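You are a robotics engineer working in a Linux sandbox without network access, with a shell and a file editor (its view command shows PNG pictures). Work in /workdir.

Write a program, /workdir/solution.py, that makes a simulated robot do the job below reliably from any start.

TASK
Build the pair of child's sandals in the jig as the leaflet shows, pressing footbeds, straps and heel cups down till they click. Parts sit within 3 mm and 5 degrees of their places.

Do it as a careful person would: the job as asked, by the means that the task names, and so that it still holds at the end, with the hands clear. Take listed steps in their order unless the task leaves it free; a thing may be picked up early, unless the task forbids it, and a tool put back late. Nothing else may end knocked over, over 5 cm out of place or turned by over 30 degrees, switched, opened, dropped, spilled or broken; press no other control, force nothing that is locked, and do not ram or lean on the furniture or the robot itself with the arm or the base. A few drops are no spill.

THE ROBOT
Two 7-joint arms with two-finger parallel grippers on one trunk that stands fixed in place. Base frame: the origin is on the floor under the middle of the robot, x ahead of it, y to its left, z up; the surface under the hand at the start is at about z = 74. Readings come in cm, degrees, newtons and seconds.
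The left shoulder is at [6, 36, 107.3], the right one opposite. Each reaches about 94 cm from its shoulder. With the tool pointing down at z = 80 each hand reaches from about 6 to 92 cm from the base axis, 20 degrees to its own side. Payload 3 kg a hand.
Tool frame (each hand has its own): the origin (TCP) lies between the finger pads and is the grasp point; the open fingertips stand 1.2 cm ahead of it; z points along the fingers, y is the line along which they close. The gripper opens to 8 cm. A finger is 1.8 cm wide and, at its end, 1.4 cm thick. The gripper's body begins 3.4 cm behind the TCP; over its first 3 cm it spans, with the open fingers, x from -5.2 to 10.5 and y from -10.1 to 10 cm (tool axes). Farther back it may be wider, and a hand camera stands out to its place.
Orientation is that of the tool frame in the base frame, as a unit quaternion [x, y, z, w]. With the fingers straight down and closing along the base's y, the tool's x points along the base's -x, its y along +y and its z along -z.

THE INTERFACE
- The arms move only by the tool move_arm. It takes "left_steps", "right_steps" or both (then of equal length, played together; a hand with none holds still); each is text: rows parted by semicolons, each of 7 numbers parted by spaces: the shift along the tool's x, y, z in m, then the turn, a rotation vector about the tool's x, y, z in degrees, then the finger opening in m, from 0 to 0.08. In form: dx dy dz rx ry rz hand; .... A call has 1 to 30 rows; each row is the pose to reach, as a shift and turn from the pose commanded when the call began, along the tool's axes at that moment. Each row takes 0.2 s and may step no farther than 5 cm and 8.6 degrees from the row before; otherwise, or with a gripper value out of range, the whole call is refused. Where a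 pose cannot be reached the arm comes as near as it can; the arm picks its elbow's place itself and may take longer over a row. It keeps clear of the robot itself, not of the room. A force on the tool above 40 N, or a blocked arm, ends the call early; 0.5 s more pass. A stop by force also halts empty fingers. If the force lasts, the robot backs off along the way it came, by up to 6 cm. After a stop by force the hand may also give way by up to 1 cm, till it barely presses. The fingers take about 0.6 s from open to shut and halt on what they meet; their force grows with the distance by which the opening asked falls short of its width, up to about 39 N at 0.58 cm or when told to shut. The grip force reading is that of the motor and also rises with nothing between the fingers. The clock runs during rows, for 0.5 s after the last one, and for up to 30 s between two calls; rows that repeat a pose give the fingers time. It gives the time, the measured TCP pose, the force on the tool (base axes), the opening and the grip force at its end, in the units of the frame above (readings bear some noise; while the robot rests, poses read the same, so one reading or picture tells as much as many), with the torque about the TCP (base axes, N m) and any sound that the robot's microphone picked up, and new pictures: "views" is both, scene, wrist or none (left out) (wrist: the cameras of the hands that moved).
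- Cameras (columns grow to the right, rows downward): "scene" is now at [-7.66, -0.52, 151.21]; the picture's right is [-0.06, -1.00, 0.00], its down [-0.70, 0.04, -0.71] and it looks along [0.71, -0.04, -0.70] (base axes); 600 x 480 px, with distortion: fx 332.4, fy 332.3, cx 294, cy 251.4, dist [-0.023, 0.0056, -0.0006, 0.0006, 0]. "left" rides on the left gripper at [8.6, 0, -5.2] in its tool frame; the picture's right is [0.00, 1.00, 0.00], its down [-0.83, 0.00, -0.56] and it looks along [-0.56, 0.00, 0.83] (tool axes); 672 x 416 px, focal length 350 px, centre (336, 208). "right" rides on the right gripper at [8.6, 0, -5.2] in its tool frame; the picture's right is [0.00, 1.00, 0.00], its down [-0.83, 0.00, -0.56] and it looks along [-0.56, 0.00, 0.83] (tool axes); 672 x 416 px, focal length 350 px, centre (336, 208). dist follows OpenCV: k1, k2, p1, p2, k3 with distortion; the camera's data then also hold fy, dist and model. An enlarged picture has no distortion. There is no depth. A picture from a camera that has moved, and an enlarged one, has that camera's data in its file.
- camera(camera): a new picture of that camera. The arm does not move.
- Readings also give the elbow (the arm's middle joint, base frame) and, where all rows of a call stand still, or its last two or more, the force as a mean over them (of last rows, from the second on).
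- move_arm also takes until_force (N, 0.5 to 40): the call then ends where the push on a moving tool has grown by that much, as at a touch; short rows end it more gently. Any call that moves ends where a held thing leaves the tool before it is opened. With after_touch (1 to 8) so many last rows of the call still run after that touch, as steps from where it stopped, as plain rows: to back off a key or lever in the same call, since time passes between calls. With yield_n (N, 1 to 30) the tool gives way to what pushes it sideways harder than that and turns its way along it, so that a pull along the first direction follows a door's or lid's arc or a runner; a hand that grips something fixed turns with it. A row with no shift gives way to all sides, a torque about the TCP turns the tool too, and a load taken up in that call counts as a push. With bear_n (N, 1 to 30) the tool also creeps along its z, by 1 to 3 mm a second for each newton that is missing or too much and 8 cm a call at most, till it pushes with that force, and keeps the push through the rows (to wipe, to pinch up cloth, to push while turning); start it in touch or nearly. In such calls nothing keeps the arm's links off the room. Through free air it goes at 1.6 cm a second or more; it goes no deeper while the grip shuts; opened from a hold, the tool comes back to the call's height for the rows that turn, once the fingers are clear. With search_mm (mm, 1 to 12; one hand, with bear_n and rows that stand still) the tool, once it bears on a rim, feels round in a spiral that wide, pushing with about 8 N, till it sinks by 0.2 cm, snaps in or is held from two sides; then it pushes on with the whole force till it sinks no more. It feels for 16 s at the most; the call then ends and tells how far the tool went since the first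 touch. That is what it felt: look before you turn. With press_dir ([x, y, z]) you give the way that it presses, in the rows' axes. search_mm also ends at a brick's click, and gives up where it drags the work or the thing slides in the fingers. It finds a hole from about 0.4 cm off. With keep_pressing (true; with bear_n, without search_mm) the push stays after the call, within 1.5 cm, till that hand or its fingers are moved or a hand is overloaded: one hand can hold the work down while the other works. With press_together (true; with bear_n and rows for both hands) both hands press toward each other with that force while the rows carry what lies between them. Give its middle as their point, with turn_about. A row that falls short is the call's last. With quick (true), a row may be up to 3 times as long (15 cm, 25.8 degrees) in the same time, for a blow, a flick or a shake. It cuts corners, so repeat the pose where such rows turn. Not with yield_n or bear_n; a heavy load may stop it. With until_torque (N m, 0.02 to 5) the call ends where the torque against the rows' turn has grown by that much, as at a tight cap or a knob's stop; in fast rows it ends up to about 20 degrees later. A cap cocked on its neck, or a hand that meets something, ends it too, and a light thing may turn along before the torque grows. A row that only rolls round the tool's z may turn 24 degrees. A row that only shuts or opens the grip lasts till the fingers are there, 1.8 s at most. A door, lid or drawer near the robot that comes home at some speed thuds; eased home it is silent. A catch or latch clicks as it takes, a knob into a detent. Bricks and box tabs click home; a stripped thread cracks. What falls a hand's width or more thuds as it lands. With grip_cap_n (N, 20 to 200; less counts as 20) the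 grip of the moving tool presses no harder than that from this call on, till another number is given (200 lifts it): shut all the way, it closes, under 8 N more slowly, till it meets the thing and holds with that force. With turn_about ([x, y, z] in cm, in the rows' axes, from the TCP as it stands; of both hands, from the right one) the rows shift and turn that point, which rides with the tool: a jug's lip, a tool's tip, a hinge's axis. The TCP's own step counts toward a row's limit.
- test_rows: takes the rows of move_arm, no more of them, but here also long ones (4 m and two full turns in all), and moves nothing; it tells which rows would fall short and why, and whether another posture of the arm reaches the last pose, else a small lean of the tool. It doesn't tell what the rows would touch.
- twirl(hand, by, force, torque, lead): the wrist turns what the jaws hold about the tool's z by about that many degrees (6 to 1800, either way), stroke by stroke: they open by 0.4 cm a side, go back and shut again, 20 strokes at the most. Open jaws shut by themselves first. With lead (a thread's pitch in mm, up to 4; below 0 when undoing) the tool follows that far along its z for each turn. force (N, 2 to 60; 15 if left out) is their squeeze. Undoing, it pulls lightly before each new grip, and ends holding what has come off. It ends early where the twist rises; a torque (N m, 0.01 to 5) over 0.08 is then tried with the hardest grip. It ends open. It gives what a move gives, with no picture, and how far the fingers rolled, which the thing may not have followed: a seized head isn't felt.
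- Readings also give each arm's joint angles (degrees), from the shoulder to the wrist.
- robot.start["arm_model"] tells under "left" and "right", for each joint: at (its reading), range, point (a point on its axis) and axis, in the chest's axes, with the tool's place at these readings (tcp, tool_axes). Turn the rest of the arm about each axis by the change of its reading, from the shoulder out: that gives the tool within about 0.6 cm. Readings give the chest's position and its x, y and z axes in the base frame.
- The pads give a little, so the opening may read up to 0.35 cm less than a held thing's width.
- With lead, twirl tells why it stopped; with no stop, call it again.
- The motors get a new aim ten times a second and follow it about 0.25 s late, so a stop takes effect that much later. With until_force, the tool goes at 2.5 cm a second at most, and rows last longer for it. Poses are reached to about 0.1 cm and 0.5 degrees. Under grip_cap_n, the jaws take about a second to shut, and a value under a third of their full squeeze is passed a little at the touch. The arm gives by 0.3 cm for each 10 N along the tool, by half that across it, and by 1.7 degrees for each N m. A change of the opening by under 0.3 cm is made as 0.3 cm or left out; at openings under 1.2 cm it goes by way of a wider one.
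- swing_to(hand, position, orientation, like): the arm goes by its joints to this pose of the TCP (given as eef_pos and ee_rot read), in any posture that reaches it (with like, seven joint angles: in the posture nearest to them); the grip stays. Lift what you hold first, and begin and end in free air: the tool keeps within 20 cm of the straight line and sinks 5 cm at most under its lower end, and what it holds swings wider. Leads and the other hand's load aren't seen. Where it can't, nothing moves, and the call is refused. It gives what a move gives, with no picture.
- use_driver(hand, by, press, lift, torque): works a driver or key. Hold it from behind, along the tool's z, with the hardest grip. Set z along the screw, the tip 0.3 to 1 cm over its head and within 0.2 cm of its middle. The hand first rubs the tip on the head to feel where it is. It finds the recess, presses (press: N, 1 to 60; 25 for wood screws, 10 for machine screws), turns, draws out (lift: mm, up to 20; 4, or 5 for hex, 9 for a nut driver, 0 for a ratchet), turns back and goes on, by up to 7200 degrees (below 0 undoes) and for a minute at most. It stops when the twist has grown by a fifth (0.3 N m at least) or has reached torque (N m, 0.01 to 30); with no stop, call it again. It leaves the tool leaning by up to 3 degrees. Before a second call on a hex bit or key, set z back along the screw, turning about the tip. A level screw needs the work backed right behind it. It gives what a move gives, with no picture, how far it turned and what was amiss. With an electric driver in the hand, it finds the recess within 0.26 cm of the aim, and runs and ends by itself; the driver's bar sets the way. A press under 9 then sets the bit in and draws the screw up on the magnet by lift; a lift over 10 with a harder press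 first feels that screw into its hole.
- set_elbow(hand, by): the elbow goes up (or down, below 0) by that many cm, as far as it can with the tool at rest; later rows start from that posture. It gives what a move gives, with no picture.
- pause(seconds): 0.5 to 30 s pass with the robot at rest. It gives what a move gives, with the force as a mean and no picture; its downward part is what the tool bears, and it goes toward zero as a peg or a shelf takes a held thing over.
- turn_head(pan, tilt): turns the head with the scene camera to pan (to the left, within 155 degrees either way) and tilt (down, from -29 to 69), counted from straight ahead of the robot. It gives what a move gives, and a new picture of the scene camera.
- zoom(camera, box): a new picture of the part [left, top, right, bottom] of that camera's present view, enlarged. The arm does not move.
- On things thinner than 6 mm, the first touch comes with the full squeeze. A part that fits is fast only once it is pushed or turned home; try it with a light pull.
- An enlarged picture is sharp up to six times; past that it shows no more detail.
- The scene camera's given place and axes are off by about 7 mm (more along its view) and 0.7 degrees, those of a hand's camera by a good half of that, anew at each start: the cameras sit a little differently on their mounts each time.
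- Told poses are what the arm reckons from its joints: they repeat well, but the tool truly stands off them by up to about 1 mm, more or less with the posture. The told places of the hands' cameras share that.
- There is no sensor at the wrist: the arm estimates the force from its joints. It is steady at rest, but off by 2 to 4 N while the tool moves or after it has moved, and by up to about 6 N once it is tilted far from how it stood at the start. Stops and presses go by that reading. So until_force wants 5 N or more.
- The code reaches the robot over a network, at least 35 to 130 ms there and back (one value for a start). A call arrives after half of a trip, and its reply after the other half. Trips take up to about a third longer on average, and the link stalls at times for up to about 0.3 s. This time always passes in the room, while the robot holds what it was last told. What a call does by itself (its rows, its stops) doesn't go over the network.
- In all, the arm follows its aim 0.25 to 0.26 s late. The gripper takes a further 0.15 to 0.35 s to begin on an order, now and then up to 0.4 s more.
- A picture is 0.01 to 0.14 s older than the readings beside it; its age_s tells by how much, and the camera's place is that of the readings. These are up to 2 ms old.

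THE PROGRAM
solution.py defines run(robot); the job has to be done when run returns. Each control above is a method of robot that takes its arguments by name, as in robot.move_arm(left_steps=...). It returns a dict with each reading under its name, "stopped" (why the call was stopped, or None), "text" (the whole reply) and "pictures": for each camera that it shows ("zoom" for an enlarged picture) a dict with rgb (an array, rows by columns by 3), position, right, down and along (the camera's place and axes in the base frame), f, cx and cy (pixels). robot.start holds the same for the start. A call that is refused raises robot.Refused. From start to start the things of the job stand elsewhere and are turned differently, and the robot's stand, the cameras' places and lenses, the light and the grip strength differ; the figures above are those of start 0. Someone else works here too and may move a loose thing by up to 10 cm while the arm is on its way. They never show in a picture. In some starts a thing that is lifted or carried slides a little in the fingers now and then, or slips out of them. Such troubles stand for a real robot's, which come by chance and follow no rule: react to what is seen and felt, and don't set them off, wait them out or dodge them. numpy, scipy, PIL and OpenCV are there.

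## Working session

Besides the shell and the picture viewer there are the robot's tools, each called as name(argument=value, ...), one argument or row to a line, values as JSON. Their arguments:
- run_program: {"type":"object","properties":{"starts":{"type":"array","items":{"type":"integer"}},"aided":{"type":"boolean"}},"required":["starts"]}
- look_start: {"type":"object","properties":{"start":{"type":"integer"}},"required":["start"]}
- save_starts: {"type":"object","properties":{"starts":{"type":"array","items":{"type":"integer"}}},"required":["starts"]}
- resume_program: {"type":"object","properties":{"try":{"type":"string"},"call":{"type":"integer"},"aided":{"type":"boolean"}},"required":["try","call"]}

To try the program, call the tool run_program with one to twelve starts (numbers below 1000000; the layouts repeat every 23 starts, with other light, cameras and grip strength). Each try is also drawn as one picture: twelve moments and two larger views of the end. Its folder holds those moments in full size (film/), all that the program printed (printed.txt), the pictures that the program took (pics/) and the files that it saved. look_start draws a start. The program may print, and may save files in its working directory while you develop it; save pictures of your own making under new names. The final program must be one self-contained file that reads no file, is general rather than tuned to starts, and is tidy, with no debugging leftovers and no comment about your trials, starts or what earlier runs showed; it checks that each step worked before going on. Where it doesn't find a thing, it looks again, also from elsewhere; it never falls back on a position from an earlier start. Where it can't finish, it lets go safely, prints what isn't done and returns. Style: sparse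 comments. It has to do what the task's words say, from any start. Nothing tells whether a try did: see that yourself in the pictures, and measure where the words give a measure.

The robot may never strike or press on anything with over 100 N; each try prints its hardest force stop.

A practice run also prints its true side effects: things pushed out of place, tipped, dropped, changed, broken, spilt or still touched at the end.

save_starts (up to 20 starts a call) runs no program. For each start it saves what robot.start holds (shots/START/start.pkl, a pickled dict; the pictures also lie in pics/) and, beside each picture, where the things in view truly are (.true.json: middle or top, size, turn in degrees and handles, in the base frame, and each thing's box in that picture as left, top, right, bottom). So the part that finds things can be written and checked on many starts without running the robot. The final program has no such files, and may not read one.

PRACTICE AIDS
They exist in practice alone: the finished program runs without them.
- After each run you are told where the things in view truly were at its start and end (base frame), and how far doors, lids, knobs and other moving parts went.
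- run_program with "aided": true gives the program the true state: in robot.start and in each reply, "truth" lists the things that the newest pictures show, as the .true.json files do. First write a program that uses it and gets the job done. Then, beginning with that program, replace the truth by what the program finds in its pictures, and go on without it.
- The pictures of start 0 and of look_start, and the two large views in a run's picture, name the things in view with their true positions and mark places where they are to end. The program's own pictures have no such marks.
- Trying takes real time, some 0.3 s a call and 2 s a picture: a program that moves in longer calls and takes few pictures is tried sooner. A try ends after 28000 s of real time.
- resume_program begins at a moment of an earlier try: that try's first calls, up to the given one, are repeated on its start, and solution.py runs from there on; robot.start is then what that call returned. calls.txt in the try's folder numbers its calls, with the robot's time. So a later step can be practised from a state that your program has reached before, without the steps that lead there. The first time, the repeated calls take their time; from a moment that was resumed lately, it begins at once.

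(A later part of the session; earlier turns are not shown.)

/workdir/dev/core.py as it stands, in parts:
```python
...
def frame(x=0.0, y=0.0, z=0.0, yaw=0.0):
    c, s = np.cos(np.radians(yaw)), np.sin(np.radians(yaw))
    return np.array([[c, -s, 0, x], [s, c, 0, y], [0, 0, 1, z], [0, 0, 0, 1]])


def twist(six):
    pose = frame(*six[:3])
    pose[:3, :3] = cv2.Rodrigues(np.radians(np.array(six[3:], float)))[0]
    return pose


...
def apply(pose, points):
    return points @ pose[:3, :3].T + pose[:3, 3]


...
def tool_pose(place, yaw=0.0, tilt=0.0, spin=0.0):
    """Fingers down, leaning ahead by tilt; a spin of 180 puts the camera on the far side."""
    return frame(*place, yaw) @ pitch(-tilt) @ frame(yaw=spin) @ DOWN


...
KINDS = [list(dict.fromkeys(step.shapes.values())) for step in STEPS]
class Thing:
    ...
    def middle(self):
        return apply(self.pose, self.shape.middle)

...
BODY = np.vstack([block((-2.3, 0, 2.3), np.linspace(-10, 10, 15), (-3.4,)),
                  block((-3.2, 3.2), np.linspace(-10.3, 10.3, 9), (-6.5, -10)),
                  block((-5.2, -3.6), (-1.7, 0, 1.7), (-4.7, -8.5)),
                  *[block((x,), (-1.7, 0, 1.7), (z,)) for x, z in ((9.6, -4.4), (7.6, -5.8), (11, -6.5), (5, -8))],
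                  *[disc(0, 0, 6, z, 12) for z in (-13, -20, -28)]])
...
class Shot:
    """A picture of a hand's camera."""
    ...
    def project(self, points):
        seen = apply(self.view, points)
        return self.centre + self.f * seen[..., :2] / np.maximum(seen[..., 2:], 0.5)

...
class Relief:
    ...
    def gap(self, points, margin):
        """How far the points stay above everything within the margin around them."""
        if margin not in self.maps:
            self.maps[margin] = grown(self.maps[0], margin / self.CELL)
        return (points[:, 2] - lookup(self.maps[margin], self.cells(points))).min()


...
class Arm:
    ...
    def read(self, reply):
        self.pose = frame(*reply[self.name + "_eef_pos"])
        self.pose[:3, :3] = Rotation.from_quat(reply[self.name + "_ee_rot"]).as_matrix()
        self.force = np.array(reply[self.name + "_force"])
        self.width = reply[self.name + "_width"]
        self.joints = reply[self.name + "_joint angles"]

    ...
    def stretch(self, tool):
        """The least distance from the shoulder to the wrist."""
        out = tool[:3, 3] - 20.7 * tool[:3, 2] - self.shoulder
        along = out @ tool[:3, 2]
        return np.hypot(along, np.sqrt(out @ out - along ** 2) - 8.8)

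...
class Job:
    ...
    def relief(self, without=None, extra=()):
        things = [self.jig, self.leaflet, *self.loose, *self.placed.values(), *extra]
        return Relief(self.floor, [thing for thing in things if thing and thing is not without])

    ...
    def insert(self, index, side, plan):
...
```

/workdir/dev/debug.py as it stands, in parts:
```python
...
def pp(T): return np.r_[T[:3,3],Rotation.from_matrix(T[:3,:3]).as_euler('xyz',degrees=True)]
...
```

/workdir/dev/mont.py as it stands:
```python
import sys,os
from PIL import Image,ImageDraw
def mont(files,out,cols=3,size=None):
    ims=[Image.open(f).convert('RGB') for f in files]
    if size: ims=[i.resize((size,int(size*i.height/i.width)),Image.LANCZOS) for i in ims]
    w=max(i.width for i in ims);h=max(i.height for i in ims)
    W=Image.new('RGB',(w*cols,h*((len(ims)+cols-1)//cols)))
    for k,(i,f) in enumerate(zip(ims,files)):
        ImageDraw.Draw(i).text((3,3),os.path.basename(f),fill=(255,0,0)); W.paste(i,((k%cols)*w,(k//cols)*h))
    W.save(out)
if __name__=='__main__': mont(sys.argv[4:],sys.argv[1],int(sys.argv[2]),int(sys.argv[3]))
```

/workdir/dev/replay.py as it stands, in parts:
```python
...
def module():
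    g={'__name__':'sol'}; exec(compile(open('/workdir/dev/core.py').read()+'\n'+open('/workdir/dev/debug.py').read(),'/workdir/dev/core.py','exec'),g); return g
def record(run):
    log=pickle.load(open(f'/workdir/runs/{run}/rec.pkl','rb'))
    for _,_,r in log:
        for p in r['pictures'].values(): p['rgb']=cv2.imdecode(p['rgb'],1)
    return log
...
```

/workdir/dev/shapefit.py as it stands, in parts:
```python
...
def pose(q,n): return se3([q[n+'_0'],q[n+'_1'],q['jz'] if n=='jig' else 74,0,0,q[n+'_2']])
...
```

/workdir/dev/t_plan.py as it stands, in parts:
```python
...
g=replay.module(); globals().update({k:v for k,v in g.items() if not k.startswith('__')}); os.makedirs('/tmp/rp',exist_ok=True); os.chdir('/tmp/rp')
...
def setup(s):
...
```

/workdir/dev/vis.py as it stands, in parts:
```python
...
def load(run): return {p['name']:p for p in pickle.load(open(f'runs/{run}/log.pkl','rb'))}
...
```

```bash
cd /workdir && grep -h -A14 leaflet shots/7/pics/*.true.json | tr -d ' \n' | cut -c1-400; echo; cat > /tmp/t.py <<'E'
import sys; sys.path.insert(0,'/workdir/dev')
from t_plan import *
g['dbg']=lambda *a:None
for s,at in ((1,(87,-25)),(8,(92,-29))):
    job=setup(s); t=min(job.loose,key=lambda t:norm(t.middle[:2]-at)); print(s,pp(t.pose).round(1),'leaflet',pp(job.leaflet.pose).round(1),'rel',pp(inv(job.leaflet.pose)@t.pose).round(1))
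    job.loose=[x for x in job.loose if x.shape in KINDS[4]+KINDS[5]]
    rel=job.relief(t); arm=job.arms[1]
    for tip in 1.15,2.1:
      for tilt in range(10,60,5):
        lift = 0.9 * (np.cos(np.radians(tilt)) + abs(np.sin(np.radians(tilt))))
        tool=t.pose@tool_pose((0,0,tip+lift),0,tilt,0)@frame(z=-.3); B=apply(tool,BODY)
        loc=apply(inv(job.leaflet.pose),B); near=abs(loc[:,1])<21.3
        print(tip,tilt,'stretch %.1f gap %.1f  dist %.1f'%(arm.stretch(tool),rel.gap(B,.6),((loc[near,2]*.5-loc[near,0])*.894).min()))
E
OVER=0 python3 /tmp/t.py; python3 dev/mont.py /tmp/m.png 2 900 shots/1/pics/000_right.png shots/8/pics/000_right.png runs/008_start12/dbg/102.jpg runs/009_start12/dbg/139.jpg
```

```text
{"time_s":0.0,"things":[{"name":"whiteleft-footoutsole","centre":[68.5,18.7,74.8],"size":[6.4,16.1,1.6],"yaw":-101.0,"tilt":0,"foot_top_z":[74.0,75.6],"box":[224,82,290,226]},{"name":"blueheelpad","centre":[62.6,28.6,74.8],"size":[2.6,2.6,1.6],"yaw":-118.0,"tilt":0,"foot_top_z":[74.0,75.6],"box":[340,91,368,119]},{"name":"whiteright-footoutsole","centre":[71.3,9.1,74.8],"size":[6.4,16.1,1.6],"yaw"

1 [ 87. -25.  74.   0.   0. -14.] leaflet [ 89.    1.7  74.    0.    0.  -10. ] rel [  2.6 -26.7   0.    0.    0.   -4. ]
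1.15 10 stretch 70.7 gap -5.8  dist -1.6
1.15 15 stretch 69.4 gap -5.6  dist -1.2
1.15 20 stretch 68.2 gap -3.4  dist -0.8
1.15 25 stretch 67.2 gap -3.3  dist -0.4
1.15 30 stretch 66.4 gap -3.3  dist -0.1
1.15 35 stretch 65.7 gap -1.2  dist 0.3
1.15 40 stretch 65.2 gap -1.3  dist 0.6
1.15 45 stretch 64.9 gap -1.3  dist 0.9
1.15 50 stretch 64.7 gap -1.9  dist 1.2
1.15 55 stretch 64.6 gap -2.8  dist 1.4
2.1 10 stretch 70.5 gap -4.8  dist -1.2
2.1 15 stretch 69.2 gap -4.6  dist -0.8
2.1 20 stretch 68.0 gap -2.5  dist -0.4
2.1 25 stretch 67.0 gap -2.4  dist -0.0
2.1 30 stretch 66.1 gap -2.3  dist 0.3
2.1 35 stretch 65.5 gap -0.3  dist 0.7
2.1 40 stretch 64.9 gap -0.3  dist 1.0
2.1 45 stretch 64.6 gap -0.4  dist 1.3
2.1 50 stretch 64.4 gap -1.0  dist 1.6
2.1 55 stretch 64.3 gap -1.8  dist 1.9
8 [ 92.2 -29.1  74.    0.    0.  -30. ] leaflet [90.1 -3.4 74.   0.   0.  11.5] rel [ -3.  -25.6   0.    0.    0.  -41.5]
1.15 10 stretch 75.7 gap -5.8  dist -1.5
1.15 15 stretch 74.5 gap -5.6  dist -1.2
1.15 20 stretch 73.5 gap -5.4  dist -0.9
1.15 25 stretch 72.5 gap -3.3  dist -0.6
1.15 30 stretch 71.7 gap -3.3  dist -0.3
1.15 35 stretch 71.1 gap -3.2  dist -0.0
1.15 40 stretch 70.5 gap -1.3  dist 0.2
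1.15 45 stretch 70.1 gap -1.3  dist 0.4
1.15 50 stretch 69.8 gap -1.9  dist 0.6
1.15 55 stretch 69.6 gap -2.8  dist 0.8
2.1 10 stretch 75.5 gap -4.8  dist -1.1
2.1 15 stretch 74.4 gap -4.6  dist -0.8
2.1 20 stretch 73.3 gap -4.5  dist -0.5
2.1 25 stretch 72.3 gap -2.4  dist -0.2
2.1 30 stretch 71.5 gap -2.3  dist 0.1
2.1 35 stretch 70.8 gap -2.3  dist 0.4
2.1 40 stretch 70.3 gap -0.3  dist 0.6
2.1 45 stretch 69.9 gap -0.4  dist 0.8
2.1 50 stretch 69.6 gap -1.0  dist 1.0
2.1 55 stretch 69.4 gap -1.8  dist 1.2
```

View /tmp/m.png

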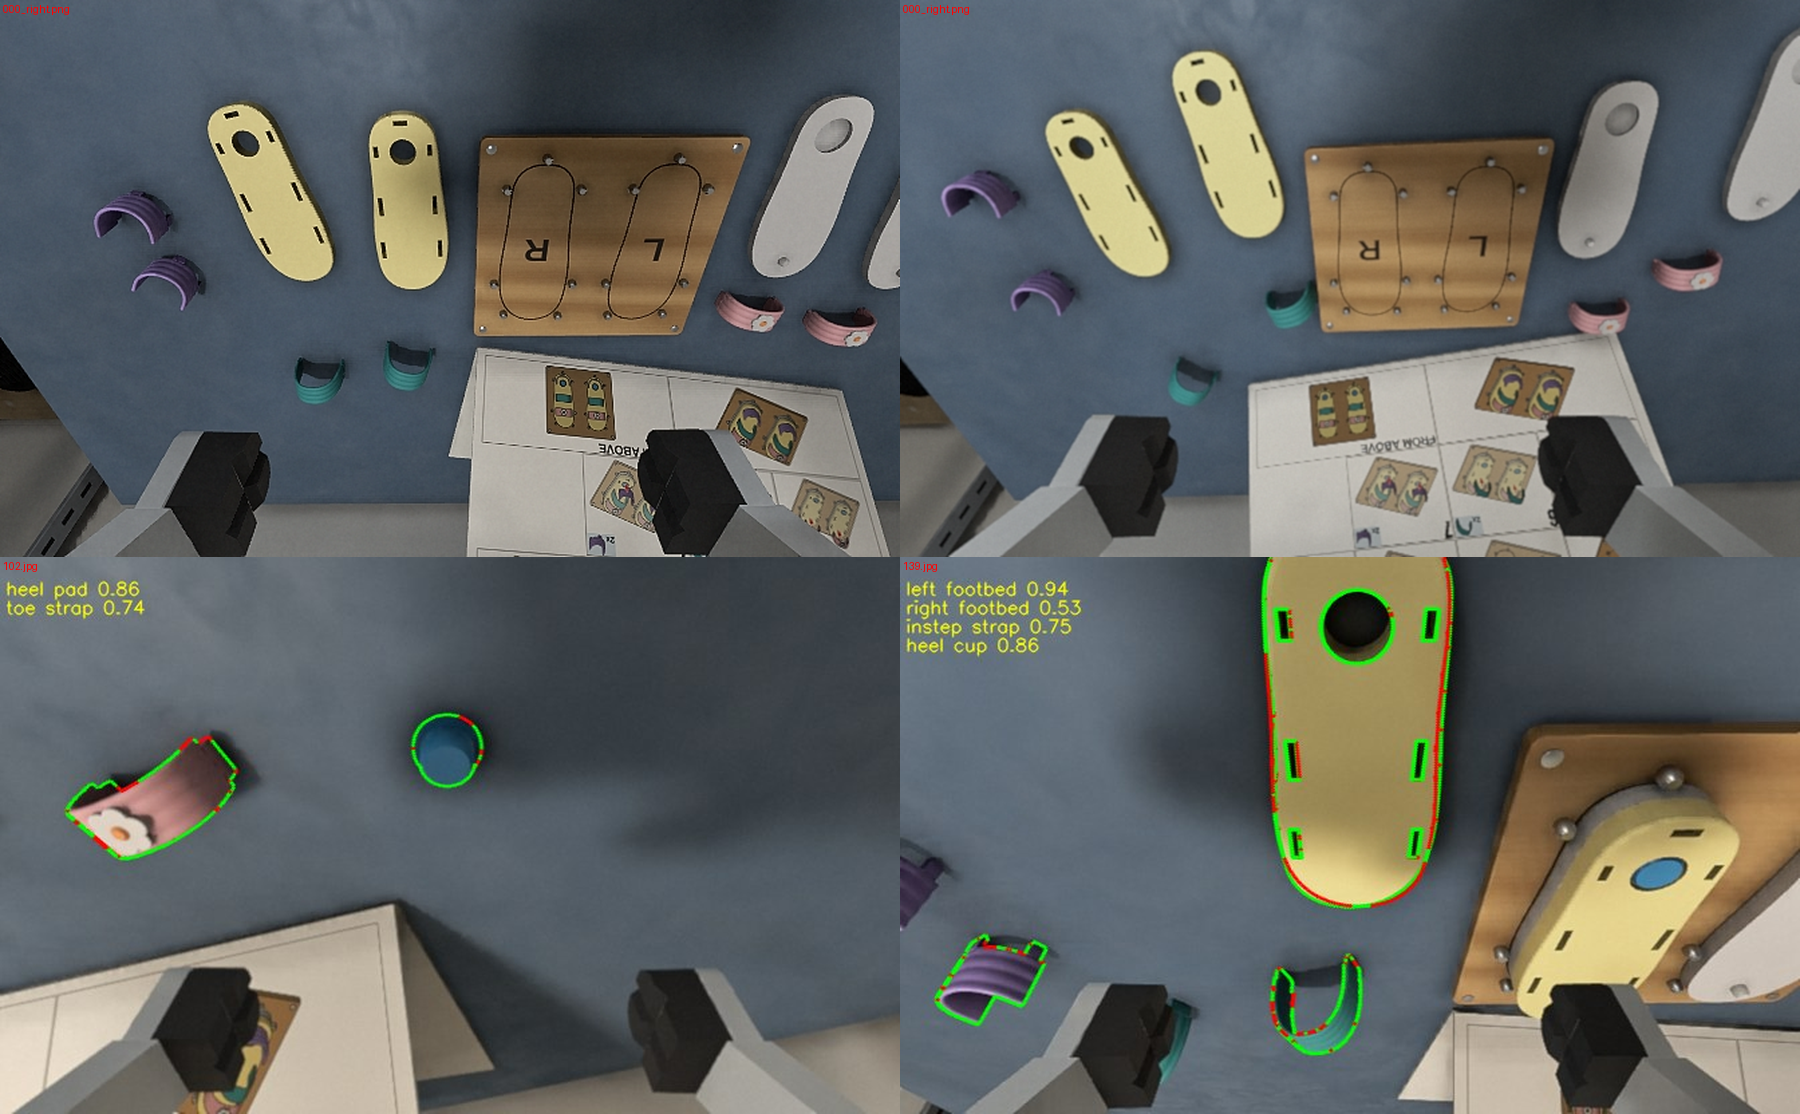

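```bash
cd /workdir && python3 - <<'E'
import json
for s in (7,13,22):
  for c in ('scene','left','right'):
    for o in json.load(open(f'shots/{s}/pics/000_{c}.true.json'))['things']:
        if 'leaflet' in o['name']: print(s,c,o)
E
cat > /tmp/t.py <<'E'
import sys,os; sys.path.insert(0,'/workdir/dev')
import numpy as np,replay,types,cv2
g=replay.module(); globals().update({k:v for k,v in g.items() if not k.startswith('__')}); os.chdir('/tmp/rp')
log=replay.record('008_start12'); rb=types.SimpleNamespace(start=log[0][2])
M={-1:[-0.14, -0.04, 0.21, 0.09, -0.05, 0.08],1:[0.16, 0.3, 0.31, -0.32, 0.35, -0.21]}
ims=[]
for i,(n,k,r) in enumerate(log):
    if n=='camera' and i in (3,31,35,102):
        arm=Arm(rb,1 if k['camera']=='left' else -1); arm.mount=twist(M[arm.side]); arm.read(log[i-1][2]); shot=Shot(r['pictures'][arm.name],arm)
        im=cv2.resize(shot.rgb.astype('u1')[...,::-1],None,fx=1.4,fy=1.4,interpolation=cv2.INTER_CUBIC)
        for lean,col in ((.3,(0,0,255)),(.4,(0,255,0)),(.5,(255,0,0))):
            P=frame(89.75,12.0,74,-3.8)
            for y in (21,-21):
                uv=shot.project(apply(P,np.array([[0,-y,0],[0,y,0],[lean*14,y,14]])))*1.4+.2
                cv2.polylines(im,[np.int32(uv*8)],False,col,1,cv2.LINE_AA,3)
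        ims.append(im)
cv2.imwrite('/tmp/m.png',np.vstack([np.hstack(ims[:2]),np.hstack(ims[2:4])]))
E
python3 /tmp/t.py
```

```text
7 scene {'name': 'sandal leaflet', 'centre': [98.1, -12.9, 87.3], 'size': [42.0, 19.3, 26.5], 'yaw': -86.0, 'tilt': 0, 'foot_top_z': [74.0, 100.5], 'box': [261, 169, 351, 239]}
7 left {'name': 'sandal leaflet', 'centre': [98.1, -12.9, 87.3], 'size': [42.0, 19.3, 26.5], 'yaw': -86.0, 'tilt': 0, 'foot_top_z': [74.0, 100.5], 'box': [0, 288, 227, 416]}
7 right {'name': 'sandal leaflet', 'centre': [98.1, -12.9, 87.3], 'size': [42.0, 19.3, 26.5], 'yaw': -86.0, 'tilt': 0, 'foot_top_z': [74.0, 100.5], 'box': [230, 322, 572, 416]}
13 scene {'name': 'sandal leaflet', 'centre': [99.6, -1.3, 87.3], 'size': [42.0, 19.3, 26.5], 'yaw': -80.0, 'tilt': 0, 'foot_top_z': [74.0, 100.5], 'box': [223, 154, 321, 229]}
13 left {'name': 'sandal leaflet', 'centre': [99.6, -1.3, 87.3], 'size': [42.0, 19.3, 26.5], 'yaw': -80.0, 'tilt': 0, 'foot_top_z': [74.0, 100.5], 'box': [0, 315, 278, 416]}
13 right {'name': 'sandal leaflet', 'centre': [99.6, -1.3, 87.3], 'size': [42.0, 19.3, 26.5], 'yaw': -80.0, 'tilt': 0, 'foot_top_z': [74.0, 100.5], 'box': [302, 220, 672, 416]}
22 scene {'name': 'sandal leaflet', 'centre': [102.0, 6.7, 87.3], 'size': [42.0, 19.3, 26.5], 'yaw': -79.0, 'tilt': 0, 'foot_top_z': [74.0, 100.5], 'box': [253, 197, 359, 276]}
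22 left {'name': 'sandal leaflet', 'centre': [102.0, 6.7, 87.3], 'size': [42.0, 19.3, 26.5], 'yaw': -79.0, 'tilt': 0, 'foot_top_z': [74.0, 100.5], 'box': [0, 336, 265, 416]}
22 right {'name': 'sandal leaflet', 'centre': [102.0, 6.7, 87.3], 'size': [42.0, 19.3, 26.5], 'yaw': -79.0, 'tilt': 0, 'foot_top_z': [74.0, 100.5], 'box': [335, 274, 672, 416]}
```

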